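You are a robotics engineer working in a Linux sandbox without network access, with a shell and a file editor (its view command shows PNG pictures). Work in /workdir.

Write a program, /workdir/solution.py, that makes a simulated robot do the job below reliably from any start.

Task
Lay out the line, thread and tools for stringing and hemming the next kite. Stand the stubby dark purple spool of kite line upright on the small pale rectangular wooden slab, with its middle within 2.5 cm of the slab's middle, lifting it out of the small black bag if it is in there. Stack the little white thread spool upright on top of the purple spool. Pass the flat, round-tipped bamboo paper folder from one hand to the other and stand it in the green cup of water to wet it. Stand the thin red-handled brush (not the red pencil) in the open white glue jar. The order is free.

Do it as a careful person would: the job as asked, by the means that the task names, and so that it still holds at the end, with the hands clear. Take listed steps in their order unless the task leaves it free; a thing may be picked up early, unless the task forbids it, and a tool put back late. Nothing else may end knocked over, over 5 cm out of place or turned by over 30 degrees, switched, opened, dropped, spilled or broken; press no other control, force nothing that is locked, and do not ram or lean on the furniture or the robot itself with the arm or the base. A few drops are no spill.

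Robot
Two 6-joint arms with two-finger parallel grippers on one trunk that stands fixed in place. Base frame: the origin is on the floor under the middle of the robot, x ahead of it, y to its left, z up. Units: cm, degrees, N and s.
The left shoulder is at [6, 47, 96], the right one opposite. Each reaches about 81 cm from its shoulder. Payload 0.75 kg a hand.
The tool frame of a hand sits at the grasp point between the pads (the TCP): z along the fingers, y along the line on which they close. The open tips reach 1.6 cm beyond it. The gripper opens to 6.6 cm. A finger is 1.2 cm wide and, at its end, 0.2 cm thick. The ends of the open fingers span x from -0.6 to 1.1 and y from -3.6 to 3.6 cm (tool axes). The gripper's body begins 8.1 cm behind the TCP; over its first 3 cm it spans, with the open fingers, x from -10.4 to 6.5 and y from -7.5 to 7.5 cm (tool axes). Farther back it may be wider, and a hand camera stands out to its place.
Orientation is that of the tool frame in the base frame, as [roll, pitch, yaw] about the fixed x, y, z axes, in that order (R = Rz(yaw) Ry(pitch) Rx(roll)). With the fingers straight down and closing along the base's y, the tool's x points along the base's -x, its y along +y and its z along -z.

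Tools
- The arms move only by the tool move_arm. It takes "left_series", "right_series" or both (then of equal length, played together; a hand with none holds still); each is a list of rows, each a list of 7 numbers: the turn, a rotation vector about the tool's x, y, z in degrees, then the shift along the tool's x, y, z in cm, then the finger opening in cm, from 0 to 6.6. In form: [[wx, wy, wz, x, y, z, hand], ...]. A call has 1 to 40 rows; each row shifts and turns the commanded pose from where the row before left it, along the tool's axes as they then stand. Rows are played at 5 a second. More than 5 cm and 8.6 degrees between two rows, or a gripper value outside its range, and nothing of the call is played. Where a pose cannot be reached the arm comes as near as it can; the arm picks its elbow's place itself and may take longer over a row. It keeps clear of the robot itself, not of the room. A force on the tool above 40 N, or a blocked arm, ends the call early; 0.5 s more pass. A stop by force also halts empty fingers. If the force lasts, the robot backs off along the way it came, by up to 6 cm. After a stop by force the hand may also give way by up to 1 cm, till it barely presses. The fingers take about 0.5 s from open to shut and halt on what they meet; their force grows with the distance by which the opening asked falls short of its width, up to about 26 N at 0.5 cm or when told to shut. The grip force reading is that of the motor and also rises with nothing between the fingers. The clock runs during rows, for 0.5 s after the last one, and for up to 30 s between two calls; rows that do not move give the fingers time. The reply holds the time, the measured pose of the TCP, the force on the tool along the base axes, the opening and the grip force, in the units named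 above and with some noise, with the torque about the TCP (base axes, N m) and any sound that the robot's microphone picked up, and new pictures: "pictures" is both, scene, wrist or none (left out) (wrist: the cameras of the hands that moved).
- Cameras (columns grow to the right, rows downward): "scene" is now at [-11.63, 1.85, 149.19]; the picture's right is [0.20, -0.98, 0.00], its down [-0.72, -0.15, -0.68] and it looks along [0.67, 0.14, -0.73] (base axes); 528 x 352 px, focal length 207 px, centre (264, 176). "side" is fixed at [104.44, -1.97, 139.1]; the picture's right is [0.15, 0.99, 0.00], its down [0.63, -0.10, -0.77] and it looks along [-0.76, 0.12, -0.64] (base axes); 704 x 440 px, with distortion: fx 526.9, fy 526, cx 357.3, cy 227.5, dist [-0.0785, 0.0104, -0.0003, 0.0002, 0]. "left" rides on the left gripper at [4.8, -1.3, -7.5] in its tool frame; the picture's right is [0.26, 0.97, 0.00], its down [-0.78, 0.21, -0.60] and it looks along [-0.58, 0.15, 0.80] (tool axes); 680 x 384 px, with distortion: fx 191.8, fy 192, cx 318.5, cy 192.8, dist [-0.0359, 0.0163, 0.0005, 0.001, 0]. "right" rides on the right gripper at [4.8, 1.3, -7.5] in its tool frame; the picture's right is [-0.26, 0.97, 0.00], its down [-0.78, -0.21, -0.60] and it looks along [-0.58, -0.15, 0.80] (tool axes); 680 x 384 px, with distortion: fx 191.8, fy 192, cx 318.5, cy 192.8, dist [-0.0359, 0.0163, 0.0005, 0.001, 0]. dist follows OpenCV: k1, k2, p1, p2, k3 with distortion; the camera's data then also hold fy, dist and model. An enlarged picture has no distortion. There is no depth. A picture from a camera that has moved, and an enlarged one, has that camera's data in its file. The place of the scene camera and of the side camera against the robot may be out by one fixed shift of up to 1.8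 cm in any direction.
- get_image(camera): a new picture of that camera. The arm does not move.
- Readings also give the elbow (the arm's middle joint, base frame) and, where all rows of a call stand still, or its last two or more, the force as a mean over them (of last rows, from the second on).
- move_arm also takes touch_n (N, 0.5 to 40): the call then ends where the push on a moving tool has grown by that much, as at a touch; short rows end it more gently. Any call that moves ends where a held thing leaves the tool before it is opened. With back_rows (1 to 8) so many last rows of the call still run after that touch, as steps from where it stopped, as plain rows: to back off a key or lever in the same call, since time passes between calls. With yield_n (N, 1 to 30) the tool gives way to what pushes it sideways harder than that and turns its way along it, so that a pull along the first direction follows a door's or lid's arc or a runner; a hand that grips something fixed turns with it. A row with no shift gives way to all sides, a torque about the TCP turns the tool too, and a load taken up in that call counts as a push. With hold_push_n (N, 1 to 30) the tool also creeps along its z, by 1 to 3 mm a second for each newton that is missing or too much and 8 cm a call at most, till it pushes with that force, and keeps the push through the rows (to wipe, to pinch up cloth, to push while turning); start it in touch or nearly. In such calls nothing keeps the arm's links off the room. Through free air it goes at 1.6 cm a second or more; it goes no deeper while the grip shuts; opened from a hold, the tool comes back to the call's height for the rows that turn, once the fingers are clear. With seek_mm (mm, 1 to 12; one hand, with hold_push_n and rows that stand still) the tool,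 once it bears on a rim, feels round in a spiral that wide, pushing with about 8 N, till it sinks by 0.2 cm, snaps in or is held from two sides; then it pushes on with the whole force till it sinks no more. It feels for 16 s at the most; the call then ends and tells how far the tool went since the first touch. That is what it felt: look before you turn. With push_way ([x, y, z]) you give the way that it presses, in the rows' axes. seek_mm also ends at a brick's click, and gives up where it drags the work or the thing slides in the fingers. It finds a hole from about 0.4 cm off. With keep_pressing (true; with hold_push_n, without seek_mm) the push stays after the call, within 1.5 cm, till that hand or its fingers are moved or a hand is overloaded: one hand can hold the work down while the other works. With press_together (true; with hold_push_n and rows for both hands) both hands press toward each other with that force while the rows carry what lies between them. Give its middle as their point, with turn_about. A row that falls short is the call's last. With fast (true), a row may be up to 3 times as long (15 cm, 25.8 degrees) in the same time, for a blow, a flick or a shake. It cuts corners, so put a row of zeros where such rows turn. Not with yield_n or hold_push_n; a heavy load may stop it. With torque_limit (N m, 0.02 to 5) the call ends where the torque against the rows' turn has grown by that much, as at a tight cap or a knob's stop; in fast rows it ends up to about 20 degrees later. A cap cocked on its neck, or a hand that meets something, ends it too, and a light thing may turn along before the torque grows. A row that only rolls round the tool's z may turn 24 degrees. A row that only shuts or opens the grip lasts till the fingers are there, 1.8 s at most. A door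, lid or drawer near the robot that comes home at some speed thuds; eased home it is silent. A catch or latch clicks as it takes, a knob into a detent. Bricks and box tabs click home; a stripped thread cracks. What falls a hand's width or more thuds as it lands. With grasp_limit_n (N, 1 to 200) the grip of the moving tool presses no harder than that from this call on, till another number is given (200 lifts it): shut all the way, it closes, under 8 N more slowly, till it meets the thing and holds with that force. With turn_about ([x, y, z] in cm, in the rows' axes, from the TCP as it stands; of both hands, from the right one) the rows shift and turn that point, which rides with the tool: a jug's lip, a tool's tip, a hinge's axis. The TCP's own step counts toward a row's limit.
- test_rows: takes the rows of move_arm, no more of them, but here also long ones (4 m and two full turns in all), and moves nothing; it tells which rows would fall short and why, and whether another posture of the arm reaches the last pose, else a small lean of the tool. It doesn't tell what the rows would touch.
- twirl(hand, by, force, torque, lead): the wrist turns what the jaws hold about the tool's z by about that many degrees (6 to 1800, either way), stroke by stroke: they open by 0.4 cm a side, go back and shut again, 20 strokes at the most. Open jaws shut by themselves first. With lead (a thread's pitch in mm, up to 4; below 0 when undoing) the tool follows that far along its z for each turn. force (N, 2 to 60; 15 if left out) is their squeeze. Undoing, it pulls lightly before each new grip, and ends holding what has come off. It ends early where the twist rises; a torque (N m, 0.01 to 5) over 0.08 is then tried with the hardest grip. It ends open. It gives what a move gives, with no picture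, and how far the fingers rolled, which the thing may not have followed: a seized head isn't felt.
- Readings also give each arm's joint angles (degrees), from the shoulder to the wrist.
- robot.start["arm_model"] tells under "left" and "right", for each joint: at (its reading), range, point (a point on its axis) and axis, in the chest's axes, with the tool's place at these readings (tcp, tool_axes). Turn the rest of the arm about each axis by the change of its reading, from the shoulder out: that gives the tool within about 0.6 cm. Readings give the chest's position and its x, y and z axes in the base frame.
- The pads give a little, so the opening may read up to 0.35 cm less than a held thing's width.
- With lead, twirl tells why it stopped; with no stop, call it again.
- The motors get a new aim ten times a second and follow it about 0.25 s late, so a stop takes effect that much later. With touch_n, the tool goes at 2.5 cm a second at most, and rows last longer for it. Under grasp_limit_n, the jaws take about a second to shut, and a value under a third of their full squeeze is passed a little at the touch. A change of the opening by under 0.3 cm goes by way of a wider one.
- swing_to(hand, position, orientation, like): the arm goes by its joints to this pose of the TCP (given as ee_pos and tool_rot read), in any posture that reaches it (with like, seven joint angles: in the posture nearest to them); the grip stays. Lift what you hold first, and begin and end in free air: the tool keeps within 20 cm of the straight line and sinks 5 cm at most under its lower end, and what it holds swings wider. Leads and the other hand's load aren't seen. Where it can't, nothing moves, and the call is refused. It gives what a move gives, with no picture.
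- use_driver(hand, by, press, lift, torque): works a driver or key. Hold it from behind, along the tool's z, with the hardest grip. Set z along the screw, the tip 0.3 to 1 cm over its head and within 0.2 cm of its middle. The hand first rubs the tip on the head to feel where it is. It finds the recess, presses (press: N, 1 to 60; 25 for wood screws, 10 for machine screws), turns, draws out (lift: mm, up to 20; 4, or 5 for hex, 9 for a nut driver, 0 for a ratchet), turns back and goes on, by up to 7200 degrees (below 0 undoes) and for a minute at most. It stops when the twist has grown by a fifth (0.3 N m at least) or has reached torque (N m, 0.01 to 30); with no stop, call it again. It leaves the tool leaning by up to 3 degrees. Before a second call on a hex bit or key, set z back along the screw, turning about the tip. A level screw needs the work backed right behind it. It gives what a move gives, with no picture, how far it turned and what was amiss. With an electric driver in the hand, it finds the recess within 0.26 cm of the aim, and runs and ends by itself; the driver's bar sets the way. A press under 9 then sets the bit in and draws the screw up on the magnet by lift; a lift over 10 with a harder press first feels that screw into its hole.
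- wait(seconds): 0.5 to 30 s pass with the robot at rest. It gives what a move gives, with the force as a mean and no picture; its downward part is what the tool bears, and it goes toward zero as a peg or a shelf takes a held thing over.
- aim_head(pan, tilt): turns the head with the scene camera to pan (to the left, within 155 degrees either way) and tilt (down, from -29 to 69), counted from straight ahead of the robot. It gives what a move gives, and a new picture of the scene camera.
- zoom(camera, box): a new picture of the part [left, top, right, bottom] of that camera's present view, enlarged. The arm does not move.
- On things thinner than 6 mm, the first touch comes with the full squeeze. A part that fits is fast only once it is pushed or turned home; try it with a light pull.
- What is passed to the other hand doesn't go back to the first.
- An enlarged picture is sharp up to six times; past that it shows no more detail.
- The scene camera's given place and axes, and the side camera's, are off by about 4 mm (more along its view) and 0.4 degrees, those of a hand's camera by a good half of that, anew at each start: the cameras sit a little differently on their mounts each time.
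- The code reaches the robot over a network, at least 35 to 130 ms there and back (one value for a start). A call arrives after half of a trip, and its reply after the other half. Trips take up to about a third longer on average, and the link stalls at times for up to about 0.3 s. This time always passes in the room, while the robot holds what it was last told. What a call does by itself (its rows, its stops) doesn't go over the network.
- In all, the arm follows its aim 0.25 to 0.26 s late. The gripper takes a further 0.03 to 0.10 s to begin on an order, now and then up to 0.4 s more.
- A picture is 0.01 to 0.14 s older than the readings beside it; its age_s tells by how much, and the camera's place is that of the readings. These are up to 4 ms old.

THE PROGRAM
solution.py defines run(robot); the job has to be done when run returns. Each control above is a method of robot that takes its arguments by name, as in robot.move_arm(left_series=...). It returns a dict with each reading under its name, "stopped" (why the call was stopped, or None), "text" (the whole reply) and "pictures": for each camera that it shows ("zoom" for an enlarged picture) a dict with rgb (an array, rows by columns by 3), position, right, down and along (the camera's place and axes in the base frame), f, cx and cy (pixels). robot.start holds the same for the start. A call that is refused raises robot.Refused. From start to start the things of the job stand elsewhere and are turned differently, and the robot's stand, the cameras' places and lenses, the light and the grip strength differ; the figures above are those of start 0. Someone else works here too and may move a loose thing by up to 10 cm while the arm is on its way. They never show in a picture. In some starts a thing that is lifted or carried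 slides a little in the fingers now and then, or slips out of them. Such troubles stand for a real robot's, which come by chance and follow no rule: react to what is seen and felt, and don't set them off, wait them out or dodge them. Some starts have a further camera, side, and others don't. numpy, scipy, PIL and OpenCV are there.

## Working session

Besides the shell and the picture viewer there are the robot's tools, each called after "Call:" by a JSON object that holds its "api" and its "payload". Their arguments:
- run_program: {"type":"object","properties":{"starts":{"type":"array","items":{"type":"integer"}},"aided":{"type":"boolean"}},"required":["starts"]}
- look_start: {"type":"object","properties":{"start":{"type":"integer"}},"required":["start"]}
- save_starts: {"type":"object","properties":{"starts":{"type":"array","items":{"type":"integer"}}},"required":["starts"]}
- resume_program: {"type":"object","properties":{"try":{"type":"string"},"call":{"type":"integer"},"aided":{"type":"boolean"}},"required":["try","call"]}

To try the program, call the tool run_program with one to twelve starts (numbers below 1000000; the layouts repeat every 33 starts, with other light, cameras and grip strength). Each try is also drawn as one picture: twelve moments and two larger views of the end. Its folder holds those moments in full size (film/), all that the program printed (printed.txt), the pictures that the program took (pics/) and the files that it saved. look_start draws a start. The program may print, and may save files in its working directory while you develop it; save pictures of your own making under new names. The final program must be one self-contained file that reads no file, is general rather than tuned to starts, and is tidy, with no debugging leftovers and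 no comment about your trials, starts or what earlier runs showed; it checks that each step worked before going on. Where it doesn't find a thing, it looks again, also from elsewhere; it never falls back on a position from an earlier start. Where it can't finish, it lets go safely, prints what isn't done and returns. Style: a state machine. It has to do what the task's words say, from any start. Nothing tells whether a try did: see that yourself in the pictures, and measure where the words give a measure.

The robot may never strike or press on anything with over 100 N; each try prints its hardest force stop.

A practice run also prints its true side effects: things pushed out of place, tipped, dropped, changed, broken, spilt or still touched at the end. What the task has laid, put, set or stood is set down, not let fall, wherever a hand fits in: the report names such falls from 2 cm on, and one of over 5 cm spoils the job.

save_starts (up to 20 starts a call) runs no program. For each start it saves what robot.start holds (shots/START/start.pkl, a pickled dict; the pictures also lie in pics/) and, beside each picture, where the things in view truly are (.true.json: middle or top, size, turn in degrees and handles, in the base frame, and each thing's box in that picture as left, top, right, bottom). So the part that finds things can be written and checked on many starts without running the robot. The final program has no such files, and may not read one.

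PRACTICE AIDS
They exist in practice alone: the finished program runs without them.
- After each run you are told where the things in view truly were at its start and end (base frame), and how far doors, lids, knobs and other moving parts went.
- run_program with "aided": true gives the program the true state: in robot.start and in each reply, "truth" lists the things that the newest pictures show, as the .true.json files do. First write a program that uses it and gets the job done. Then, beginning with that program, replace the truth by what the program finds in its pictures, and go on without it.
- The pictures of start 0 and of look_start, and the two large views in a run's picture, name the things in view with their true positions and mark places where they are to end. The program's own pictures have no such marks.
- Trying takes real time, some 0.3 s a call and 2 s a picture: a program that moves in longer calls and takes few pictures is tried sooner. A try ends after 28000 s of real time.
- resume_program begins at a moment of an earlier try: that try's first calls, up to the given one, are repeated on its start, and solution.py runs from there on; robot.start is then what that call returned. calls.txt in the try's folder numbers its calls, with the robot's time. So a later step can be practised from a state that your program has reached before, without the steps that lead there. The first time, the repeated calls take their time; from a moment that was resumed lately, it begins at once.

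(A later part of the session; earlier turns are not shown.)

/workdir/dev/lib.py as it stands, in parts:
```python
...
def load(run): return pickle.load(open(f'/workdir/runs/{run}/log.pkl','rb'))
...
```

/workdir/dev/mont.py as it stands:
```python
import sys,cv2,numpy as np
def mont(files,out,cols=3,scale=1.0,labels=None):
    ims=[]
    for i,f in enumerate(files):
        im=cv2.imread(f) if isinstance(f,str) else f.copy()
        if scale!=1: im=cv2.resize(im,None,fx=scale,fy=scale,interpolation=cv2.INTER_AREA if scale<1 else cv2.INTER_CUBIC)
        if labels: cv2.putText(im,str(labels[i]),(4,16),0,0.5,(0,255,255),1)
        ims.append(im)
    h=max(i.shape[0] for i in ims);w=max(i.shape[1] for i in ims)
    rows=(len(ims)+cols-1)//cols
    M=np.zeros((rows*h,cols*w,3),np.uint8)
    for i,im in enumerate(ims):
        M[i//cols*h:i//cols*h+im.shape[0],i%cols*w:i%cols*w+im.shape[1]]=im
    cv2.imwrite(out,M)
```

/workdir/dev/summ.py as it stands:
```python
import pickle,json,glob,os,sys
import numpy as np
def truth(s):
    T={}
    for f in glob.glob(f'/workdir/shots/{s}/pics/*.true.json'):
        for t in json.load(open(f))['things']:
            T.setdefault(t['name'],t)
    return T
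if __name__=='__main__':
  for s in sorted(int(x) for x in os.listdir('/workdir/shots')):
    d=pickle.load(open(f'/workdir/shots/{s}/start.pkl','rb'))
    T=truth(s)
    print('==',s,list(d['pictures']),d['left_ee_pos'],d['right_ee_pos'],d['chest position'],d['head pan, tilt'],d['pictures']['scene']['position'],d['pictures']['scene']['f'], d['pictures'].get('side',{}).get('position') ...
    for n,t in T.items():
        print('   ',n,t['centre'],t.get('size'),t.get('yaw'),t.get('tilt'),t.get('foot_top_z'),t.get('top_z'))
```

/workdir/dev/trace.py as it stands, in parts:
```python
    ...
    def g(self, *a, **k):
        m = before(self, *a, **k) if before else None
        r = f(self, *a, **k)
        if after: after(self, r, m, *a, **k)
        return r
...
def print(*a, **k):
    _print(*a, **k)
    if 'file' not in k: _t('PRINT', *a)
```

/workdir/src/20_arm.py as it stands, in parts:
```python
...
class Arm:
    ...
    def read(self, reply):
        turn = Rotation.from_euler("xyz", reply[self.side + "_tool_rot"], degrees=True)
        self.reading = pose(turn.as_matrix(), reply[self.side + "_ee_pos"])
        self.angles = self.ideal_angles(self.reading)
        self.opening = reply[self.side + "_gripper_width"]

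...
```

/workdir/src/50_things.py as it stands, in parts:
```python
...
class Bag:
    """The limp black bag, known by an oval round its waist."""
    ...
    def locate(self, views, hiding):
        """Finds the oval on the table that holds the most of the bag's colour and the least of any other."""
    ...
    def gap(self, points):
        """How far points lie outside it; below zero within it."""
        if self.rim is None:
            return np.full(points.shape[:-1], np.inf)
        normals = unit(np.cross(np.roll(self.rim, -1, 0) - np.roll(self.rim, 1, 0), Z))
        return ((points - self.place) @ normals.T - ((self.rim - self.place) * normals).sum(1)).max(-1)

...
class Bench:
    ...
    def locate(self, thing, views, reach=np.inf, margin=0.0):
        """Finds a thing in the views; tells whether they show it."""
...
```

Call:
{"api": "run_program", "payload": {"starts": [58,91,157,190,223,454,487,520], "aided": true}}

```text
start 58: the program ran to its end; ended at 132 s after 91 calls; force stops 0; side effects: none; picture: runs/038_start58/film.png
truly, at the start (base frame, cm): line spool middle [52.1, -29.1, 73.8], turned -119.0 degrees; dye sample board middle [38.4, -3.7, 72.2], turned -178.0 degrees; thread spool middle [26.1, -7.0, 73.9], turned -82.0 degrees; bamboo paper folder middle [28.0, -21.0, 72.1], turned -93.0 degrees; rinse cup middle [32.7, 32.2, 76.1], turned 26.0 degrees; glue brush middle [27.4, 10.6, 72.1], turned -67.0 degrees; glue jar middle [55.3, 25.3, 76.4], turned -158.0 degrees; paper offcut middle [53.5, -15.8, 72.0], its own corners [[49.9, -14.4, 71.8], [51.0, -17.0, 71.8], [54.4, -17.3, 72.1], [56.8, -14.5, 71.8]], 100% lying open; small open bag middle [55.8, -23.1, 73.8]; paper offcut middle [54.0,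 -8.7, 72.0], its own corners [[51.8, -4.8, 71.8], [52.8, -10.0, 72.2], [55.7, -13.0, 71.8], [54.9, -2.6, 71.8]], 100% lying open; paper offcut middle [57.3, -13.5, 72.0], its own corners [[55.2, -12.7, 71.9], [55.7, -13.7, 71.9], [59.5, -15.0, 71.8], [58.1, -12.8, 71.8]], 100% lying open; paper offcut middle [59.7, -11.4, 72.0], its own corners [[59.2, -8.9, 71.8], [58.3, -13.0, 71.8], [60.8, -12.3, 72.0], [60.9, -10.3, 71.8]], 100% lying open; paper offcut middle [57.2, -5.3, 71.9], its own corners [[55.0, -2.3, 71.8], [51.9, -4.6, 71.8], [60.8, -8.6, 71.8], [60.5, -5.3, 71.8]], 100% lying open; paper offcut middle [60.2, -2.0, 71.9], its own corners [[58.2, -0.7, 72.3], [58.5, -4.4, 71.9], [61.7, -5.5, 71.8], [61.8, 0.4, 71.8]], 100% lying open
truly, at the end (base frame, cm): line spool middle [38.4, -3.9, 74.7], turned -86.0 degrees; dye sample board middle [38.4, -3.7, 72.2], turned -178.0 degrees; thread spool middle [26.1, -7.0, 73.9], turned -82.0 degrees; bamboo paper folder middle [28.0, -21.0, 72.1], turned -93.0 degrees; rinse cup middle [32.7, 32.2, 76.1], turned 26.0 degrees; glue brush middle [27.4, 10.6, 72.1], turned -67.0 degrees; glue jar middle [55.3, 25.3, 76.4], turned -158.0 degrees
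gap 1.1 off [-4.60 -6.30] true [-3.50 -6.00]; unbag; unsnag; gap 1.4 off [-4.80 -6.10] true [-4.30 -5.70]; unbag; All done.
purple [0.0, -0.2, 2.5] t0 bag [0.9, -0.8, -0.4] tries [2] 0

start 91: the program ran to its end; ended at 158 s after 112 calls; force stops 0; side effects: none; picture: runs/038_start91/film.png
truly, at the start (base frame, cm): line spool middle [52.1, -29.1, 73.8], turned -119.0 degrees; dye sample board middle [38.4, -3.7, 72.2], turned -178.0 degrees; thread spool middle [26.1, -7.0, 73.9], turned -82.0 degrees; bamboo paper folder middle [28.0, -21.0, 72.1], turned -93.0 degrees; rinse cup middle [32.7, 32.2, 76.1], turned 26.0 degrees; glue brush middle [27.4, 10.6, 72.1], turned -67.0 degrees; glue jar middle [55.3, 25.3, 76.4], turned -158.0 degrees; paper offcut middle [54.0, -8.7, 72.0], its own corners [[51.8, -4.8, 71.8], [52.8, -10.0, 72.2], [55.7, -13.0, 71.8], [54.9, -2.6, 71.8]], 100% lying open; paper offcut middle [57.2, -5.3, 71.9], its own corners [[55.0, -2.3, 71.8], [51.9, -4.6, 71.8], [60.8, -8.6, 71.8], [60.5, -5.3, 71.8]], 100% lying open; paper offcut middle [60.2, -2.0, 71.9], its own corners [[58.2, -0.7, 72.3], [58.5, -4.4, 71.9], [61.7, -5.5, 71.8], [61.8, 0.4, 71.8]], 100% lying open; paper offcut middle [53.5, -15.8, 72.0], its own corners [[49.9, -14.4, 71.8], [51.0, -17.0, 71.8], [54.4, -17.3, 72.1], [56.8, -14.5, 71.8]], 100% lying open; small open bag middle [55.8, -23.1, 73.8]
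truly, at the end (base frame, cm): line spool middle [38.4, -3.7, 74.7], turned -84.0 degrees; dye sample board middle [38.4, -3.7, 72.2], turned -178.0 degrees; thread spool middle [26.1, -7.0, 73.9], turned -82.0 degrees; bamboo paper folder middle [28.0, -21.0, 72.1], turned -93.0 degrees; rinse cup middle [32.7, 32.2, 76.1], turned 26.0 degrees; glue brush middle [27.4, 10.6, 72.1], turned -67.0 degrees; glue jar middle [55.3, 25.3, 76.4], turned -158.0 degrees
gap 1.4 off [-4.50 -6.40] true [-3.70 -5.90]; unbag; unsnag; gap 0.6 off [-5.30 -4.30] true [-5.00 -4.00]; unbag; return_bag; return_bag; All done.
purple [0.0, 0.0, 2.5] t0 bag [0.8, -1.3, -0.4] tries [2] 2

start 157: the program ran to its end; ended at 82 s after 58 calls; force stops 0; side effects: none; picture: runs/038_start157/film.png
truly, at the start (base frame, cm): line spool middle [52.1, -29.1, 73.8], turned -119.0 degrees; dye sample board middle [38.4, -3.7, 72.2], turned -178.0 degrees; thread spool middle [26.1, -7.0, 73.9], turned -82.0 degrees; bamboo paper folder middle [28.0, -21.0, 72.1], turned -93.0 degrees; rinse cup middle [32.7, 32.2, 76.1], turned 26.0 degrees; glue brush middle [27.4, 10.6, 72.1], turned -67.0 degrees; glue jar middle [55.3, 25.3, 76.4], turned -158.0 degrees; paper offcut middle [54.0, -8.7, 72.0], its own corners [[51.8, -4.8, 71.8], [52.8, -10.0, 72.2], [55.7, -13.0, 71.8], [54.9, -2.6, 71.8]], 100% lying open; paper offcut middle [57.2, -5.3, 71.9], its own corners [[55.0, -2.3, 71.8], [51.9, -4.6, 71.8], [60.8, -8.6, 71.8], [60.5, -5.3, 71.8]], 100% lying open; paper offcut middle [60.2, -2.0, 71.9], its own corners [[58.2, -0.7, 72.3], [58.5, -4.4, 71.9], [61.7, -5.5, 71.8], [61.8, 0.4, 71.8]], 100% lying open; paper offcut middle [53.5, -15.8, 72.0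], its own corners [[49.9, -14.4, 71.8], [51.0, -17.0, 71.8], [54.4, -17.3, 72.1], [56.8, -14.5, 71.8]], 100% lying open; small open bag middle [56.1, -23.5, 73.7]; paper offcut middle [57.3, -13.5, 72.0], its own corners [[55.2, -12.7, 71.9], [55.7, -13.7, 71.9], [59.5, -15.0, 71.8], [58.1, -12.8, 71.8]], 100% lying open; paper offcut middle [59.7, -11.4, 72.0], its own corners [[59.2, -8.9, 71.8], [58.3, -13.0, 71.8], [60.8, -12.3, 72.0], [60.9, -10.3, 71.8]], 100% lying open
truly, at the end (base frame, cm): line spool middle [38.4, -3.8, 74.7], turned -134.0 degrees; dye sample board middle [38.4, -3.7, 72.2], turned -178.0 degrees; thread spool middle [26.1, -7.0, 73.9], turned -82.0 degrees; bamboo paper folder middle [28.0, -21.0, 72.1], turned -93.0 degrees; rinse cup middle [32.7, 32.2, 76.1], turned 26.0 degrees; glue brush middle [27.4, 10.6, 72.1], turned -67.0 degrees; glue jar middle [55.3, 25.3, 76.4], turned -158.0 degrees
gap 1.3 off [-4.90 -5.90] true [-4.00 -5.60]; unbag; All done.
purple [0.0, -0.1, 2.5] t0 bag [0.1, 0.4, -0.1] tries [1] 0

start 190: the program ran to its end; ended at 127 s after 88 calls; force stops 0; side effects: none; picture: runs/038_start190/film.png
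truly, at the start (base frame, cm): line spool middle [52.1, -29.1, 73.8], turned -118.0 degrees; dye sample board middle [38.4, -3.7, 72.2], turned -178.0 degrees; thread spool middle [26.1, -7.0, 73.9], turned -82.0 degrees; bamboo paper folder middle [28.0, -21.0, 72.1], turned -93.0 degrees; rinse cup middle [32.7, 32.2, 76.1], turned 26.0 degrees; glue brush middle [27.4, 10.6, 72.1], turned -67.0 degrees; glue jar middle [55.3, 25.3, 76.4], turned -158.0 degrees; small open bag middle [55.7, -23.1, 73.7]; paper offcut middle [53.5, -15.8, 72.0], its own corners [[49.9, -14.4, 71.8], [51.0, -17.0, 71.8], [54.4, -17.3, 72.1], [56.8, -14.5, 71.8]], 100% lying open; paper offcut middle [54.0, -8.7, 72.0], its own corners [[51.8, -4.8, 71.8], [52.8, -10.0, 72.2], [55.7, -13.0, 71.8], [54.9, -2.6, 71.8]], 100% lying open; paper offcut middle [57.3, -13.5, 72.0], its own corners [[55.2, -12.7, 71.9], [55.7, -13.7, 71.9], [59.5, -15.0, 71.8], [58.1, -12.8, 71.8]], 100% lying open; paper offcut middle [57.2, -5.3, 71.9], its own corners [[55.0, -2.3, 71.8], [51.9, -4.6, 71.8], [60.8, -8.6, 71.8], [60.5, -5.3, 71.8]], 100% lying open; paper offcut middle [59.7, -11.4, 72.0], its own corners [[59.2, -8.9, 71.8], [58.3, -13.0, 71.8], [60.8, -12.3, 72.0], [60.9, -10.3, 71.8]], 100% lying open; paper offcut middle [60.2, -2.0, 71.9], its own corners [[58.2, -0.7, 72.3], [58.5, -4.4, 71.9], [61.7, -5.5, 71.8], [61.8, 0.4, 71.8]], 100% lying open
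truly, at the end (base frame, cm): line spool middle [38.4, -3.7, 74.7], turned -78.0 degrees; dye sample board middle [38.4, -3.7, 72.2], turned -178.0 degrees; thread spool middle [26.1, -7.0, 73.9], turned -82.0 degrees; bamboo paper folder middle [28.0, -21.0, 72.1], turned -93.0 degrees; rinse cup middle [32.7, 32.2, 76.1], turned 26.0 degrees; glue brush middle [27.4, 10.6, 72.1], turned -67.0 degrees; glue jar middle [55.3, 25.3, 76.4], turned -158.0 degrees
gap 1.2 off [-4.50 -6.40] true [-3.60 -5.90]; unbag; unsnag; gap 0.7 off [-4.90 -5.40] true [-4.30 -5.20]; unbag; All done.
purple [0.0, 0.0, 2.5] t0 bag [0.6, -1.1, -0.1] tries [2] 0

start 223: the program ran to its end; ended at 135 s after 87 calls; force stops 0; side effects: none; picture: runs/038_start223/film.png
truly, at the start (base frame, cm): line spool middle [52.2, -28.8, 73.8], turned -119.0 degrees; dye sample board middle [38.4, -3.7, 72.2], turned -178.0 degrees; thread spool middle [26.1, -7.0, 73.9], turned -82.0 degrees; bamboo paper folder middle [28.0, -21.0, 72.1], turned -93.0 degrees; rinse cup middle [32.7, 32.2, 76.1], turned 26.0 degrees; glue brush middle [27.4, 10.6, 72.1], turned -67.0 degrees; glue jar middle [55.3, 25.3, 76.4], turned -158.0 degrees; small open bag middle [55.8, -22.8, 73.7]; paper offcut middle [53.5, -15.8, 72.0], its own corners [[49.9, -14.4, 71.8], [51.0, -17.0, 71.8], [54.4, -17.3, 72.1], [56.8, -14.5, 71.8]], 100% lying open; paper offcut middle [54.0, -8.7, 72.0], its own corners [[51.8, -4.8, 71.8], [52.8, -10.0, 72.2], [55.7, -13.0, 71.8], [54.9, -2.6, 71.8]], 100% lying open; paper offcut middle [57.3, -13.5, 72.0], its own corners [[55.2, -12.7, 71.9], [55.7, -13.7, 71.9], [59.5, -14.9, 71.8], [58.1, -12.8, 71.8]], 100% lying open; paper offcut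 middle [59.7, -11.4, 72.0], its own corners [[59.2, -8.9, 71.8], [58.3, -13.0, 71.8], [60.8, -12.3, 72.0], [60.9, -10.3, 71.8]], 100% lying open; paper offcut middle [57.2, -5.3, 71.9], its own corners [[55.0, -2.3, 71.8], [51.9, -4.5, 71.8], [60.8, -8.6, 71.8], [60.5, -5.3, 71.8]], 100% lying open; paper offcut middle [60.2, -2.0, 71.9], its own corners [[58.2, -0.7, 72.3], [58.5, -4.4, 71.9], [61.7, -5.5, 71.8], [61.8, 0.5, 71.8]], 100% lying open
truly, at the end (base frame, cm): line spool middle [38.3, -3.7, 74.7], turned -84.0 degrees; dye sample board middle [38.4, -3.7, 72.2], turned -178.0 degrees; thread spool middle [26.1, -7.0, 73.9], turned -82.0 degrees; bamboo paper folder middle [28.0, -21.0, 72.1], turned -93.0 degrees; rinse cup middle [32.7, 32.2, 76.1], turned 26.0 degrees; glue brush middle [27.4, 10.6, 72.1], turned -67.0 degrees; glue jar middle [55.3, 25.3, 76.4], turned -158.0 degrees
gap 0.7 off [-4.30 -6.20] true [-3.50 -6.10]; unbag; unsnag; gap 0.8 off [-3.80 -6.30] true [-3.50 -6.10]; unbag; All done.
purple [-0.1, 0.0, 2.5] t0 bag [0.1, 0.1, -0.2] tries [2] 0

start 454: the program ran to its end; ended at 126 s after 87 calls; force stops 0; side effects: none; picture: runs/038_start454/film.png
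truly, at the start (base frame, cm): line spool middle [52.1, -29.0, 73.8], turned -119.0 degrees; dye sample board middle [38.4, -3.7, 72.2], turned -178.0 degrees; thread spool middle [26.1, -7.0, 73.9], turned -82.0 degrees; bamboo paper folder middle [28.0, -21.0, 72.1], turned -93.0 degrees; rinse cup middle [32.7, 32.2, 76.1], turned 26.0 degrees; glue brush middle [27.4, 10.6, 72.1], turned -67.0 degrees; glue jar middle [55.3, 25.3, 76.4], turned -158.0 degrees; paper offcut middle [53.5, -15.8, 72.0], its own corners [[49.9, -14.4, 71.8], [51.0, -17.0, 71.8], [54.4, -17.3, 72.1], [56.8, -14.5, 71.8]], 100% lying open; small open bag middle [55.8, -23.1, 73.7]; paper offcut middle [54.0, -8.7, 72.0], its own corners [[51.8, -4.8, 71.8], [52.8, -10.0, 72.2], [55.7, -13.0, 71.8], [54.9, -2.6, 71.8]], 100% lying open; paper offcut middle [57.3, -13.5, 72.0], its own corners [[55.2, -12.7, 71.9], [55.7, -13.7, 71.9], [59.5, -14.9, 71.8], [58.1, -12.8, 71.8]], 100% lying open; paper offcut middle [59.7, -11.4, 72.0], its own corners [[59.2, -8.9, 71.8], [58.3, -13.0, 71.8], [60.8, -12.3, 72.0], [60.9, -10.3, 71.8]], 100% lying open; paper offcut middle [57.2, -5.3, 71.9], its own corners [[55.0, -2.3, 71.8], [51.9, -4.5, 71.8], [60.8, -8.6, 71.8], [60.5, -5.3, 71.8]], 100% lying open; paper offcut middle [60.2, -2.0, 71.9], its own corners [[58.2, -0.7, 72.3], [58.5, -4.4, 71.9], [61.7, -5.5, 71.8], [61.8, 0.5, 71.8]], 100% lying open
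truly, at the end (base frame, cm): line spool middle [38.2, -3.9, 74.7], turned -143.0 degrees; dye sample board middle [38.4, -3.7, 72.2], turned -178.0 degrees; thread spool middle [26.1, -7.0, 73.9], turned -82.0 degrees; bamboo paper folder middle [28.0, -21.0, 72.1], turned -93.0 degrees; rinse cup middle [32.7, 32.2, 76.1], turned 26.0 degrees; glue brush middle [27.4, 10.6, 72.1], turned -67.0 degrees; glue jar middle [55.3, 25.3, 76.4], turned -158.0 degrees
gap 1.0 off [-4.50 -6.10] true [-3.70 -6.00]; unbag; unsnag; gap 0.9 off [-4.00 -5.80] true [-3.90 -5.30]; unbag; All done.
purple [-0.2, -0.2, 2.5] t0 bag [-0.4, -0.2, -0.2] tries [2] 0

start 487: the program ran to its end; ended at 126 s after 88 calls; force stops 0; side effects: none; picture: runs/038_start487/film.png
truly, at the start (base frame, cm): line spool middle [52.1, -29.1, 73.8], turned -118.0 degrees; dye sample board middle [38.4, -3.7, 72.2], turned -178.0 degrees; thread spool middle [26.1, -7.0, 73.9], turned -82.0 degrees; bamboo paper folder middle [28.0, -21.0, 72.1], turned -93.0 degrees; rinse cup middle [32.7, 32.2, 76.1], turned 26.0 degrees; glue brush middle [27.4, 10.6, 72.1], turned -67.0 degrees; glue jar middle [55.3, 25.3, 76.4], turned -158.0 degrees; paper offcut middle [54.0, -8.7, 72.0], its own corners [[51.8, -4.8, 71.8], [52.8, -10.0, 72.2], [55.7, -13.0, 71.8], [54.9, -2.6, 71.8]], 100% lying open; paper offcut middle [57.2, -5.3, 71.9], its own corners [[55.0, -2.3, 71.8], [51.9, -4.6, 71.8], [60.8, -8.6, 71.8], [60.5, -5.3, 71.8]], 100% lying open; paper offcut middle [60.2, -2.0, 71.9], its own corners [[58.2, -0.7, 72.3], [58.5, -4.4, 71.9], [61.7, -5.5, 71.8], [61.8, 0.4, 71.8]], 100% lying open; paper offcut middle [53.5, -15.8, 72.0], its own corners [[49.9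, -14.4, 71.8], [51.0, -17.0, 71.8], [54.4, -17.3, 72.1], [56.8, -14.5, 71.8]], 100% lying open; paper offcut middle [57.3, -13.5, 72.0], its own corners [[55.2, -12.7, 71.9], [55.7, -13.7, 71.9], [59.5, -15.0, 71.8], [58.1, -12.8, 71.8]], 100% lying open; paper offcut middle [59.7, -11.4, 72.0], its own corners [[59.2, -8.9, 71.8], [58.3, -13.0, 71.8], [60.8, -12.3, 72.0], [60.9, -10.3, 71.8]], 100% lying open
truly, at the end (base frame, cm): line spool middle [38.3, -3.5, 74.7], turned -91.0 degrees; dye sample board middle [38.4, -3.7, 72.2], turned -178.0 degrees; thread spool middle [26.1, -7.0, 73.9], turned -82.0 degrees; bamboo paper folder middle [28.0, -21.0, 72.1], turned -93.0 degrees; rinse cup middle [32.7, 32.2, 76.1], turned 26.0 degrees; glue brush middle [27.4, 10.6, 72.1], turned -67.0 degrees; glue jar middle [55.3, 25.3, 76.4], turned -158.0 degrees
gap 1.0 off [-4.50 -6.20] true [-3.70 -5.90]; unbag; unsnag; gap 1.6 off [-4.50 -7.00] true [-4.10 -6.70]; unbag; All done.
purple [-0.1, 0.2, 2.5] t0 bag [0.3, 0.6, -0.3] tries [2] 0

start 520: the program ran to its end; ended at 129 s after 88 calls; force stops 0; side effects: none; picture: runs/038_start520/film.png
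truly, at the start (base frame, cm): line spool middle [52.1, -29.1, 73.8], turned -119.0 degrees; dye sample board middle [38.4, -3.7, 72.2], turned -178.0 degrees; thread spool middle [26.1, -7.0, 73.9], turned -82.0 degrees; bamboo paper folder middle [28.0, -21.0, 72.1], turned -93.0 degrees; rinse cup middle [32.7, 32.2, 76.1], turned 26.0 degrees; glue brush middle [27.4, 10.6, 72.1], turned -67.0 degrees; glue jar middle [55.3, 25.3, 76.4], turned -158.0 degrees; paper offcut middle [54.0, -8.7, 72.0], its own corners [[51.8, -4.8, 71.8], [52.8, -10.0, 72.2], [55.7, -13.0, 71.8], [54.9, -2.6, 71.8]], 100% lying open; paper offcut middle [57.2, -5.3, 71.9], its own corners [[55.0, -2.3, 71.8], [51.9, -4.6, 71.8], [60.8, -8.6, 71.8], [60.5, -5.3, 71.8]], 100% lying open; paper offcut middle [60.2, -2.0, 71.9], its own corners [[58.2, -0.7, 72.3], [58.5, -4.4, 71.9], [61.7, -5.5, 71.8], [61.8, 0.4, 71.8]], 100% lying open; paper offcut middle [53.5, -15.8, 72.0], its own corners [[49.9, -14.4, 71.8], [51.0, -17.0, 71.8], [54.4, -17.3, 72.1], [56.8, -14.5, 71.8]], 100% lying open; small open bag middle [55.8, -23.1, 73.8]
truly, at the end (base frame, cm): line spool middle [38.3, -3.6, 74.7], turned -125.0 degrees; dye sample board middle [38.4, -3.7, 72.2], turned -178.0 degrees; thread spool middle [26.1, -7.0, 73.9], turned -82.0 degrees; bamboo paper folder middle [28.0, -21.0, 72.1], turned -93.0 degrees; rinse cup middle [32.7, 32.2, 76.1], turned 26.0 degrees; glue brush middle [27.4, 10.6, 72.1], turned -67.0 degrees; glue jar middle [55.3, 25.3, 76.4], turned -158.0 degrees
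gap 1.4 off [-4.60 -6.30] true [-3.70 -5.90]; unbag; unsnag; gap 0.9 off [-3.10 -6.30] true [-3.00 -6.00]; unbag; All done.
purple [-0.1, 0.1, 2.5] t0 bag [-0.2, -0.5, -0.2] tries [2] 0
```

```bash
cd /workdir && grep -E "BAG|stirred|poke|==| bag " runs/038_start91/trace.txt | cut -c1-170 | head -60
```

```text
  0 == START None None cpu 1
  9 == SURVEY None None cpu 5
 15   bag [ 58.18 -21.54  74.30] [0.00 0.00 0.00]
 15 == SEARCH None None cpu 13
 24 == CHOOSE None None cpu 14
 24 == PICK purple spool right cpu 14
 33 == UNBAG purple spool right cpu 15
 34   move right 1 [ 53.92 -27.83  82.38] tilt 8 cant 0 head 60 err [-0.24 -0.10 -0.82] slack 34 HELD [-0.02  0.01 -0.02] 1/1 BAG [ 0.00 -0.50  2.70]
 36   move right 1 [ 53.92 -24.33  82.88] tilt 8 cant 0 head 60 err [-0.02 -0.07 -0.11] slack 33 HELD [-0.10 -0.02  0.00] 0/0 BAG [0.00 2.90 3.30]
 37   stirred True 30.400000000000002 [0.00 2.90 3.40]
 38   move right 1 [ 53.92 -27.83  82.88] tilt 8 cant 0 head 60 err [-0.15 -0.04 -0.56] slack 35 HELD [-0.05  0.01  0.05] 1/1 BAG [-0.30 -0.40  3.10]
 39   stirred True 34.56 [-0.20 -0.40  3.10]
 40   move right 1 [ 53.92 -27.83  75.88] tilt 8 cant 0 head 60 err [-0.10 -0.06  0.02] slack 28 HELD [-0.07 -0.00  0.03] 0/0 BAG [-0.30 -0.20  0.10]
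 42 == UNSNAG purple spool right cpu 15
 44   poke right 0.30 tilt 0 cant 0 head 146
 46   move right 1 [ 53.57 -27.78  74.92] tilt 0 cant 0 head 146 err [-0.14 -0.06 -0.03] slack 24  BAG [ 1.50 -3.00 -0.20]
 48   move right 1 [ 53.39 -27.90  81.89] tilt 1 cant 1 head 146 err [-0.09  0.04 -0.42] slack 31  BAG [ 1.40 -2.50 -0.10]
 48 == SURVEY purple spool right cpu 16
 55   bag [ 58.97 -24.01  74.30] [ 0.80 -2.48  0.00]
 55 == CHOOSE purple spool right cpu 17
 55 == PICK purple spool right cpu 17
 63 == UNBAG purple spool right cpu 18
 64   move right 1 [ 53.91 -28.36  82.82] tilt 8 cant -0 head 15 err [-0.19  0.02 -0.64] slack 36 HELD [ 0.06 -0.11 -0.03] 1/1 BAG [ 1.70 -2.50 -0.20]
 67   stirred False 0.0 [ 1.70 -2.50 -0.20]
 67 == PLACE purple spool right cpu 18
 76 == SURVEY purple spool right cpu 19
 83   bag [ 59.50 -24.06  74.30] [ 1.32 -2.53  0.00]
 83 == CHOOSE purple spool right cpu 21
 83 == RETURN_BAG purple spool right cpu 21
 83   poke left inf 
 83   poke right 0.47 tilt 10 cant 0 head 28
 86   move right 1 [ 58.13 -21.40  74.23] tilt 10 cant 0 head 28 err [0.03 0.03 0.05] slack 17  BAG [ 1.20 -0.90 -0.40]
 87   move right 1 [ 56.34 -17.98  74.23] tilt 10 cant 0 head 28 err [-0.07 -0.01 -0.19] slack 17  BAG [-0.50  2.40 -0.40]
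 88 == SURVEY purple spool right cpu 22
 95   bag [ 57.47 -19.10  74.30] [-0.70  2.43  0.00]
 95 == CHOOSE purple spool right cpu 23
 95 == RETURN_BAG purple spool right cpu 23
 95   poke left inf 
 95   poke right 0.47 tilt 10 cant 0 head 16
 98   move right 1 [ 58.33 -21.98  74.23] tilt 10 cant 0 head 16 err [ 0.15 -0.06  0.03] slack 17  BAG [-0.40  2.00 -0.40]
 99   move right 1 [ 59.31 -25.37  74.23] tilt 10 cant 0 head 16 err [-0.06  0.04 -0.55] slack 18  BAG [ 0.90 -1.20 -0.40]
100 == SURVEY purple spool right cpu 24
107   bag [ 58.65 -22.79  74.30] [ 0.48 -1.26  0.00]
107 == CHOOSE purple spool right cpu 25
107 == FINISH purple spool right cpu 25
107 PRINT purple [0.0, 0.0, 2.5] t0 bag [0.8, -1.3, -0.4] tries [2] 2
```

```bash
cd /workdir && for f in $(grep -l "RETURN_BAG" runs/*/trace.txt); do echo $f; grep -E "^ *[0-9]+   bag |RETURN_BAG" $f | grep -B1 -A1 RETURN_BAG | grep -v "^--" | sed 's/ cpu.*//' | cut -c1-90; done
```

```text
runs/011_start186/trace.txt
 91   bag [ 55.99 -23.75  74.30] [-0.80 -2.54  0.00]
 91 == RETURN_BAG purple spool right
103   bag [ 56.98 -21.43  74.30] [ 0.19 -0.22  0.00]
runs/011_start208/trace.txt
 56   bag [38.07  1.71 74.30] [-15.31  25.89   0.00]
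 56 == RETURN_BAG purple spool right
 69   bag [ 52.75 -25.13  74.30] [-0.62 -0.96  0.00]
runs/013_start270/trace.txt
161   bag [ 58.99 -29.36  74.30] [-2.60 -1.10  0.00]
161 == RETURN_BAG white spool right
173   bag [ 61.43 -28.39  74.30] [-0.16 -0.13  0.00]
runs/014_start274/trace.txt
152   bag [35.04 -7.57 74.30] [-20.04  17.33   0.00]
152 == RETURN_BAG white spool right
164   bag [ 56.25 -25.31  74.30] [ 1.17 -0.42  0.00]
runs/014_start285/trace.txt
154   bag [ 53.47 -22.99  74.30] [-2.47 -0.50  0.00]
154 == RETURN_BAG white spool right
166   bag [ 56.25 -22.57  74.30] [ 0.31 -0.08  0.00]
runs/018_start285/trace.txt
 98   bag [ 53.23 -23.43  74.30] [-2.71 -0.94  0.00]
 98 == RETURN_BAG purple spool right
110   bag [ 56.63 -22.13  74.30] [0.69 0.36 0.00]
runs/035_start439/trace.txt
 82   bag [17.37 25.10 74.30] [-36.19  49.22   0.00]
 82 == RETURN_BAG purple spool right
 88   bag [17.59 25.26 74.30] [-35.97  49.39   0.00]
 88 == RETURN_BAG purple spool right
 94   bag [17.37 25.10 74.30] [-36.19  49.22   0.00]
 94 == RETURN_BAG purple spool right
100   bag [17.37 25.10 74.30] [-36.19  49.22   0.00]
runs/036_start406/trace.txt
 81   bag [ 56.40 -20.44  74.30] [1.96 3.27 0.00]
 81 == RETURN_BAG purple spool right
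 93   bag [ 52.85 -24.74  74.30] [-1.59 -1.03  0.00]
runs/038_start91/trace.txt
 83   bag [ 59.50 -24.06  74.30] [ 1.32 -2.53  0.00]
 83 == RETURN_BAG purple spool right
 95   bag [ 57.47 -19.10  74.30] [-0.70  2.43  0.00]
 95 == RETURN_BAG purple spool right
107   bag [ 58.65 -22.79  74.30] [ 0.48 -1.26  0.00]
```

```bash
cd /workdir && for f in $(grep -l "^gap" runs/*/printed.txt); do s=${f#*start}; s=${s%%/*}; r=${f#runs/}; r=${r%%_*}; echo "L$((s%33)) $r/$s $(head -1 $f | cut -c1-52)"; done | sort -V | awk '{printf "%s\n", $0}' | head -70; python3 - <<'E'
import json,glob,numpy as np
seen={}
for f in sorted(glob.glob('/workdir/shots/*/pics/*.true.json')):
    s=int(f.split('/')[3])%33
    d=json.load(open(f))
    L=d if isinstance(d,list) else d.get('things',d)
    for t in L:
        if t['name'] in('small open bag','line spool'): seen.setdefault(s,{})[t['name']]=t
for s in sorted(seen):
    v=seen[s]
    if len(v)==2:
        b,p=v['small open bag'],v['line spool']
        d=np.subtract(p['centre'],b['centre'])
        print(s,round(float(np.hypot(*d[:2])),1),b.get('size'),end=' | ')
E
```

```text
L10 035/439 gap 0.0 off [-6.60  0.80] true [-6.00  0.70]; unbag;
L10 036/406 gap -0.1 off [-6.60  0.90] true [-5.90  0.80]; unbag
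L10 036/439 gap -0.1 off [-6.50  0.70] true [-6.00  0.70]; unbag
L10 036/472 gap 0.1 off [-6.60  0.80] true [-5.90  0.80]; unbag;
L10 036/505 gap 0.1 off [-6.60  0.80] true [-5.90  0.70]; unbag;
L25 036/421 gap 1.6 off [-4.40 -6.50] true [-3.70 -6.00]; unbag;
L25 038/58 gap 1.1 off [-4.60 -6.30] true [-3.50 -6.00]; unbag;
L25 038/91 gap 1.4 off [-4.50 -6.40] true [-3.70 -5.90]; unbag;
L25 038/157 gap 1.3 off [-4.90 -5.90] true [-4.00 -5.60]; unbag;
L25 038/190 gap 1.2 off [-4.50 -6.40] true [-3.60 -5.90]; unbag;
L25 038/223 gap 0.7 off [-4.30 -6.20] true [-3.50 -6.10]; unbag;
L25 038/454 gap 1.0 off [-4.50 -6.10] true [-3.70 -6.00]; unbag;
L25 038/487 gap 1.0 off [-4.50 -6.20] true [-3.70 -5.90]; unbag;
L25 038/520 gap 1.4 off [-4.60 -6.30] true [-3.70 -5.90]; unbag;
0 3.2 None | 1 7.9 None | 2 3.4 None | 3 11.6 None | 4 8.6 None | 5 12.2 None | 6 3.8 None | 9 2.8 None | 10 5.9 None | 11 1.5 None | 12 8.7 None | 13 8.4 None | 15 1.6 None | 16 1.4 None | 17 1.7 None | 18 3.6 None | 19 2.6 None | 20 1.8 None | 21 3.7 None | 22 6.9 None | 23 1.6 None | 24 2.6 None | 25 7.0 None | 27 2.4 None | 28 0.8 None | 29 2.5 None | 31 9.4 None | 32 2.6 None | 
```

```bash
cd /workdir && ls -t /tmp/*.py | head -8; cat $(grep -l "bag.locate\|Bag(" $(ls -t /tmp/*.py | head -12) | head -1); cat dev/rv.py
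```

```text
/tmp/sq2.py
/tmp/sq.py
/tmp/tc.py
/tmp/tb.py
/tmp/t.py
/tmp/unused.py
/tmp/e.py
/tmp/v.py
"""views and poses recorded in a run"""
exec(open('/workdir/dev/lib.py').read())
TH={t.name:t for t in make_things()}
SHORT=dict(zip(['slab','cup','jar','purple','white','folder','brush'],TH))
class Run:
    def __init__(s,name):
        name=sorted(glob.glob(f'/workdir/runs/*{name}'))[-1].split('/')[-1]
        s.start,s.log,s.extra=load(name);s.name=name;s.cache={}
        s.vinfo={e[1]:e for e in s.extra if e[0]=='view'}
    def view(s,n):
        if n in s.cache: return s.cache[n]
        _,_,P,clear,wood,shape=s.vinfo[n];name,k,r=s.log[n-1]
        pic=list(r['pictures'].values())[0]
        if pic['rgb'].shape!=shape:
            t=[s.log[i][2]['pictures']['zoom'] for i in range(n-4,n)]
            pic=dict(t[0],rgb=stitch([stitch([a['rgb'] for a in row],1) for row in (t[:2],t[2:])],0))
        v=View(pic,P);v.clear=np.float32(np.unpackbits(clear)[:shape[0]*shape[1]].reshape(shape[:2]));v.wood=wood;v.cam=k['camera']
        s.cache[n]=v;return v
    def pose(s,th,n):
        c=[e for e in s.extra if e[0]=='loc' and e[2]==SHORT[th] and e[1]<=n and e[3] is not None]
        return c[-1][3] if c else None
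    def truth(s,th,n):
        for _,_,r in s.log[:n][::-1]+[(0,0,s.start)]:
            if not isinstance(r,str):
                for t in r.get('truth',[]):
                    if t['name']==TN[th]: return t
def draw(th,view,at,half,out=260,dots=True,label=None,centre=None):
    im,M=crop(view,at[:3,3] if centre is None else centre,half,out,gamma=.8);nearer=[]
    if dots:
      for part in sorted(th.parts,key=lambda part:view.pixel_size(apply(at,part[0]).mean(0))):
        e=Edge(view,at,part,nearer);nearer.append(e)
        for p in view.project(apply(at,e.points)): cv2.circle(im,tuple(np.int32((M@np.r_[p,1])*16).tolist()),14,(0,255,0),-1,cv2.LINE_AA,4)
    if label: cv2.putText(im,str(label),(3,14),0,.45,(0,255,255),1,cv2.LINE_AA)
    return im
def T_(n): return TH[SHORT[n]]
def calls(R,state,thing):
    """call ranges of the states in the trace"""
    L=[l for l in open(f'/workdir/runs/{R.name}/trace.txt') if ' == ' in l]+['9999 == END']
    return [(int(a.split()[0]),int(b.split()[0])) for a,b in zip(L,L[1:]) if state in a and SHORT[thing] in a]
def views_in(R,a,b): return [n for n in sorted(R.vinfo) if a<n<=b]
def bench_of(R,n):
    class Rg: pass
    rg=Rg();v=R.view(7);v.pose=R.view(15).pose;rg.table=TableMap(v);rg.arms={}
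    B=Bench(rg)
    for k,th in zip(SHORT,B.things): th.pose=R.pose(k,n);th.seen=th.pose is not None
    return B
```

```bash
cd /workdir && cat /tmp/tb.py; echo ------; cat /tmp/tc.py
```

```text
exec(open('/workdir/dev/rv.py').read())
R=Run('035_start439');B=bench_of(R,16);T=B.rig.table
S=[n for n in sorted(R.vinfo) if n>7 and R.vinfo[n][5][1]>800];print(S)
ims=[]
for n in S[:2]:
    V=[R.view(k) for k in (n,n-5,n-4)]
    for vs in ([V[0]],[V[1]],[V[2]],V):
        c=B.bag.chart(vs,[])
        im=np.uint8(np.dstack([128+200*c]*3).clip(0,255));im[~T.top,2]=255
        ims.append(im[::-1,::-1])
top=np.vstack([np.hstack(ims[:4]),np.hstack(ims[4:])])
v=R.view(S[1]);s=bgr(v.rgb);s[v.clear<.5,0]=160
s=cv2.resize(s,(top.shape[1],int(s.shape[0]*top.shape[1]/s.shape[1])))
cv2.imwrite('/tmp/tb.png',np.vstack([top,s]))
------
exec(open('/workdir/dev/lib.py').read())
from summ import truth
D={f[-7:-4]:pickle.load(open(f,'rb')) for f in sorted(glob.glob('/tmp/charts/*.pkl'))}
def chart(per):
    per=np.float32(per);d=np.max([per[:,1],per[:,2],per[:,3]/2],0);c=per[:,0].sum(0)+1e-3
    return ((d*per[:,0]).sum(0)/c-.45)*(c>.1)
def f(c,r=6.2): return cv2.filter2D(np.float32(c),-1,disc(r/.4))
V={'now':lambda p,top:f(chart(p)),
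   'scene':lambda p,top:f(chart(p[:1])),
   'top':lambda p,top:f(chart(p)*top),
   'topneg':lambda p,top:f(np.where(top,chart(p),-.45)),
   'inner':lambda p,top:np.where(ndimage.minimum_filter(top,(31,1)),f(chart(p)),-999),
   'inner r5':lambda p,top:np.where(ndimage.minimum_filter(top,(31,1)),f(chart(p),5),-999)}
for name,fn in V.items():
    rows=[]
    for s,(pts,top,out) in D.items():
        for i,(per,pur) in enumerate(out):
            r=np.where(top,fn(per,top),-999)
            ref=np.where(top&(pts[...,0]>35)&(pts[...,1]<-5),f(chart(per),5),-999);c=pts[np.unravel_index(ref.argmax(),ref.shape)]
            near=length(pts-c)<3;far=length(pts-c)>9
            rf=np.where(far,r,-999)
            rows.append((r[near].max()-rf.max(),r[near].max(),rf.max(),f'{s}/{i}',pts[np.unravel_index(rf.argmax(),rf.shape)][:2].round()))
    rows.sort(key=lambda r:r[0])
    print(name,len(rows),'true min/med %.0f %.0f'%(min(r[1] for r in rows),np.median([r[1] for r in rows])),'false max %.0f'%max(r[2] for r in rows),'wrong',sum(r[0]<0 for r in rows))
    print('   ',*['%s %.0f/%.0f@%s'%(r[3],r[1],r[2],r[4].astype(int).tolist()) for r in rows[:7]])
    if name=='inner': print('   weakest',*['%s %.0f'%(r[3],r[1]) for r in sorted(rows,key=lambda r:r[1])[:10]])
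```

```bash
cd /workdir && cat > /tmp/tg.py <<'E'
exec(open('/workdir/dev/lib.py').read())
D={f[-7:-4]:pickle.load(open(f,'rb')) for f in sorted(glob.glob('/tmp/charts/*.pkl'))}
def chart(per):
    per=np.float32(per);d=np.max([per[:,1],per[:,2],per[:,3]/2],0);c=per[:,0].sum(0)+1e-3
    return np.float32(((d*per[:,0]).sum(0)/c-.45)*(c>.1))
class O: pass
for s,(pts,top,out) in sorted(D.items(),key=lambda e:int(e[0])%33):
    rig=O();rig.table=O();rig.table.points=pts;rig.table.top=top;rig.table.CELL=.4
    b=Bag(rig);g=[]
    for per,pur in out[:4]:
        b.chart=lambda *a:chart(per)
        b.locate(None,None)
        if pur is not None:
            p=np.asarray(pur);p=p[:3,3] if p.ndim==2 else p
            g.append(round(float(b.gap(p)),1))
    print('L%d'%(int(s)%33),g,end='; ')
E
python3 /tmp/tg.py
```

```text
L0 [-2.9, -2.8, -2.9, -2.7]; L0 [-3.0, -2.9, -3.0, -3.6]; L1 [1.6, 1.6, 1.6, 22.7]; L1 [1.4, 1.5, 1.5, 22.8]; L2 [-2.6, -2.6, -2.5, -3.9]; L2 [-3.0, -3.3, -3.2, 16.6]; L3 [5.2, 5.1, 5.2, 16.1]; L3 [5.4, 5.4, 5.4, 16.2]; L4 [1.8, 1.8, 1.8, 17.4]; L4 [1.9, 1.9, 1.9, 17.6]; L5 [5.9, 6.0, 5.9, 16.7]; L5 [6.0, 5.9, 6.0, 16.6]; L6 [-1.9, -1.8, -1.9, 18.4]; L6 [-1.9, -1.9, -1.9, 19.5]; L7 [-3.9]; L7 [-3.0, -2.9, -3.0, -3.9]; L8 [-4.4, -4.3, -4.4, 17.6]; L8 [-4.3, -4.3, -4.3, -4.4]; L9 [-3.9, -3.9, -3.9, -3.9]; L9 [-4.0, -3.9, -4.0, -4.5]; L10 [-0.1, -0.1, -0.0, 17.5]; L10 [-0.0, -0.0, -0.0, 1.6]; L11 [-4.8, -4.8, -4.8, -4.9]; L12 [4.1, 4.0, 4.0, 4.1]; L13 [2.0, 2.0, 2.0, 14.7]; L14 [5.3, 5.2, 5.3, 14.6]; L15 [-4.6, -4.7, -4.6, 15.4]; L16 [-5.1, -5.0, -5.1, 15.2]; L17 [-4.3, -4.2, -4.2, 15.2]; L18 [-2.8, -2.7, -2.8, -4.6]; L19 [-4.1, -4.2, -4.1, 15.1]; L20 [-4.7, -4.7, -4.7, 17.2]; L21 [-1.9, -1.8, -2.1, 15.1]; L22 [0.1, 0.0, -0.1, 15.1]; L23 [-4.7, -4.7, -4.6, 17.4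]; L24 [-3.5, -3.4, -3.4, 19.8]; L25 [1.6, 1.5, 1.6, 2.0]; L26 [-3.8, -3.8, -3.7, 15.0]; L27 [-4.2, -4.4, -4.3, 16.5]; L28 [-5.1, -5.1, -5.2, 18.8]; L29 [-3.3, -3.3, -3.3, 15.4]; L30 [-5.8, -5.9, -5.9, 17.0]; L31 [3.0, 3.1, 3.1, 3.1]; L32 [-4.5, -4.5, -4.5, -4.5]; 
```

```bash
cd /workdir && sed -n 318,364p src/50_things.py; python3 - <<'E'
import json,glob,numpy as np
seen={}
for f in sorted(glob.glob('/workdir/shots/*/pics/*.true.json')):
    s=int(f.split('/')[3])%33
    d=json.load(open(f))
    L=d if isinstance(d,list) else d.get('things',d)
    for t in L:
        if t['name']=='small open bag': seen[s]=t
print(seen[10]); print({s:t['centre'][2] for s,t in sorted(seen.items())})
E
```

```text
    def locate(self, thing, views, reach=np.inf, margin=0.0):
        """Finds a thing in the views; tells whether they show it."""
        best = 0, None
        for sighting in self.sightings(thing, views, reach):
            best = best_fit([best, sighting])
            if best[0] > thing.least + 0.2:
                break
        if best[1] is None:
            return False
        if len(views) > 1 and best[0] < 0.7 and thing not in self.vessels.values():
            propped = thing.fit(views, best[1], [0.3, 0.3, 0.3] + [0.25 / thing.half.max()] * 3)
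            best = propped if propped[0] > best[0] + 0.12 else best
        if thing is self.purple and self.bag.gap(best[1][:3, 3]) < 0:
            margin -= 0.1  # the bag may hide nearly all of it
        if best[0] > thing.least + margin:
            thing.pose = best[1]
        return best[0] > thing.least + margin

    def review(self, views, needed, held):
        """Finds the needed thing anew, and any other that has left its place; tells if one has."""
        moved = False
        for thing in self.things:
            if thing is held or not thing.seen or thing.is_stick and thing.stands:
                continue
            before = thing.pose
            gone = thing.matcher(views, before)(before, 0.15, credit=1) < thing.least - 0.05
            if thing is needed:
                if not self.locate(thing, views, reach=13 if gone else 3) and gone:
                    raise Setback(f"the {thing.name} is no longer in sight")
            elif gone:
                self.locate(thing, views, reach=13, margin=0.12)
            moved |= length(thing.place - before[:3, 3]) > 0.8 or thing.pose[:3, 2] @ before[:3, 2] < 0.98
        return moved

    def obstacles(self, ignored=None, with_bag=True):
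        """Points to keep the hands off: the things, the bag and the robot's own stand."""
        points = [apply(thing.pose, thing.body) for thing in self.things
                  if thing.pose is not None and thing is not ignored]
        if with_bag and self.bag.rim is not None:
            points += [self.bag.rim, self.bag.rim + Bag.WAIST * Z]
        for arm in self.rig.arms.values():
            points += [arm.plate(np.linspace(0, 1.2, 24), [PLATE_FRONT]),
                       arm.shoulder + arm.offset + turned((9, -9), (8, -4), (8, 1))[::3]]
        return np.vstack(points)


{'name': 'small open bag', 'centre': [52.9, -23.3, 73.7], 'corners': [[56.9, -28.6, 74.5], [56.5, -19.6, 75.2], [47.1, -20.0, 74.9], [50.8, -27.8, 75.0]], 'top_z': 77.3, 'box': [360, 351, 429, 423]}
{0: 73.4, 1: 73.4, 2: 73.4, 3: 73.4, 4: 73.4, 5: 73.4, 6: 73.4, 9: 73.5, 10: 73.7, 11: 73.4, 12: 74.3, 13: 73.4, 15: 73.4, 16: 73.4, 17: 73.4, 18: 73.4, 19: 73.4, 20: 73.4, 21: 73.4, 22: 73.4, 23: 73.4, 24: 74.0, 25: 73.7, 27: 73.4, 28: 73.4, 29: 73.4, 31: 73.4, 32: 73.4}
```

```bash
cd /workdir && python3 - <<'E'
import json,glob,numpy as np
seen={}
for f in sorted(glob.glob('/workdir/shots/*/pics/*.true.json')):
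    s=int(f.split('/')[3])%33
    d=json.load(open(f))
    L=d if isinstance(d,list) else d.get('things',d)
    for t in L:
        if t['name']=='small open bag': seen[s]=t
print({s:round(t['top_z']-71.8,1) for s,t in sorted(seen.items())})
E
```

```text
{0: 5.0, 1: 5.0, 2: 5.0, 3: 5.0, 4: 5.1, 5: 5.0, 6: 4.9, 9: 5.2, 10: 5.5, 11: 5.0, 12: 5.9, 13: 5.0, 15: 5.0, 16: 5.0, 17: 5.0, 18: 5.0, 19: 5.0, 20: 5.0, 21: 5.0, 22: 5.0, 23: 4.9, 24: 5.9, 25: 5.5, 27: 5.0, 28: 5.1, 29: 4.9, 31: 5.0, 32: 4.9}
```

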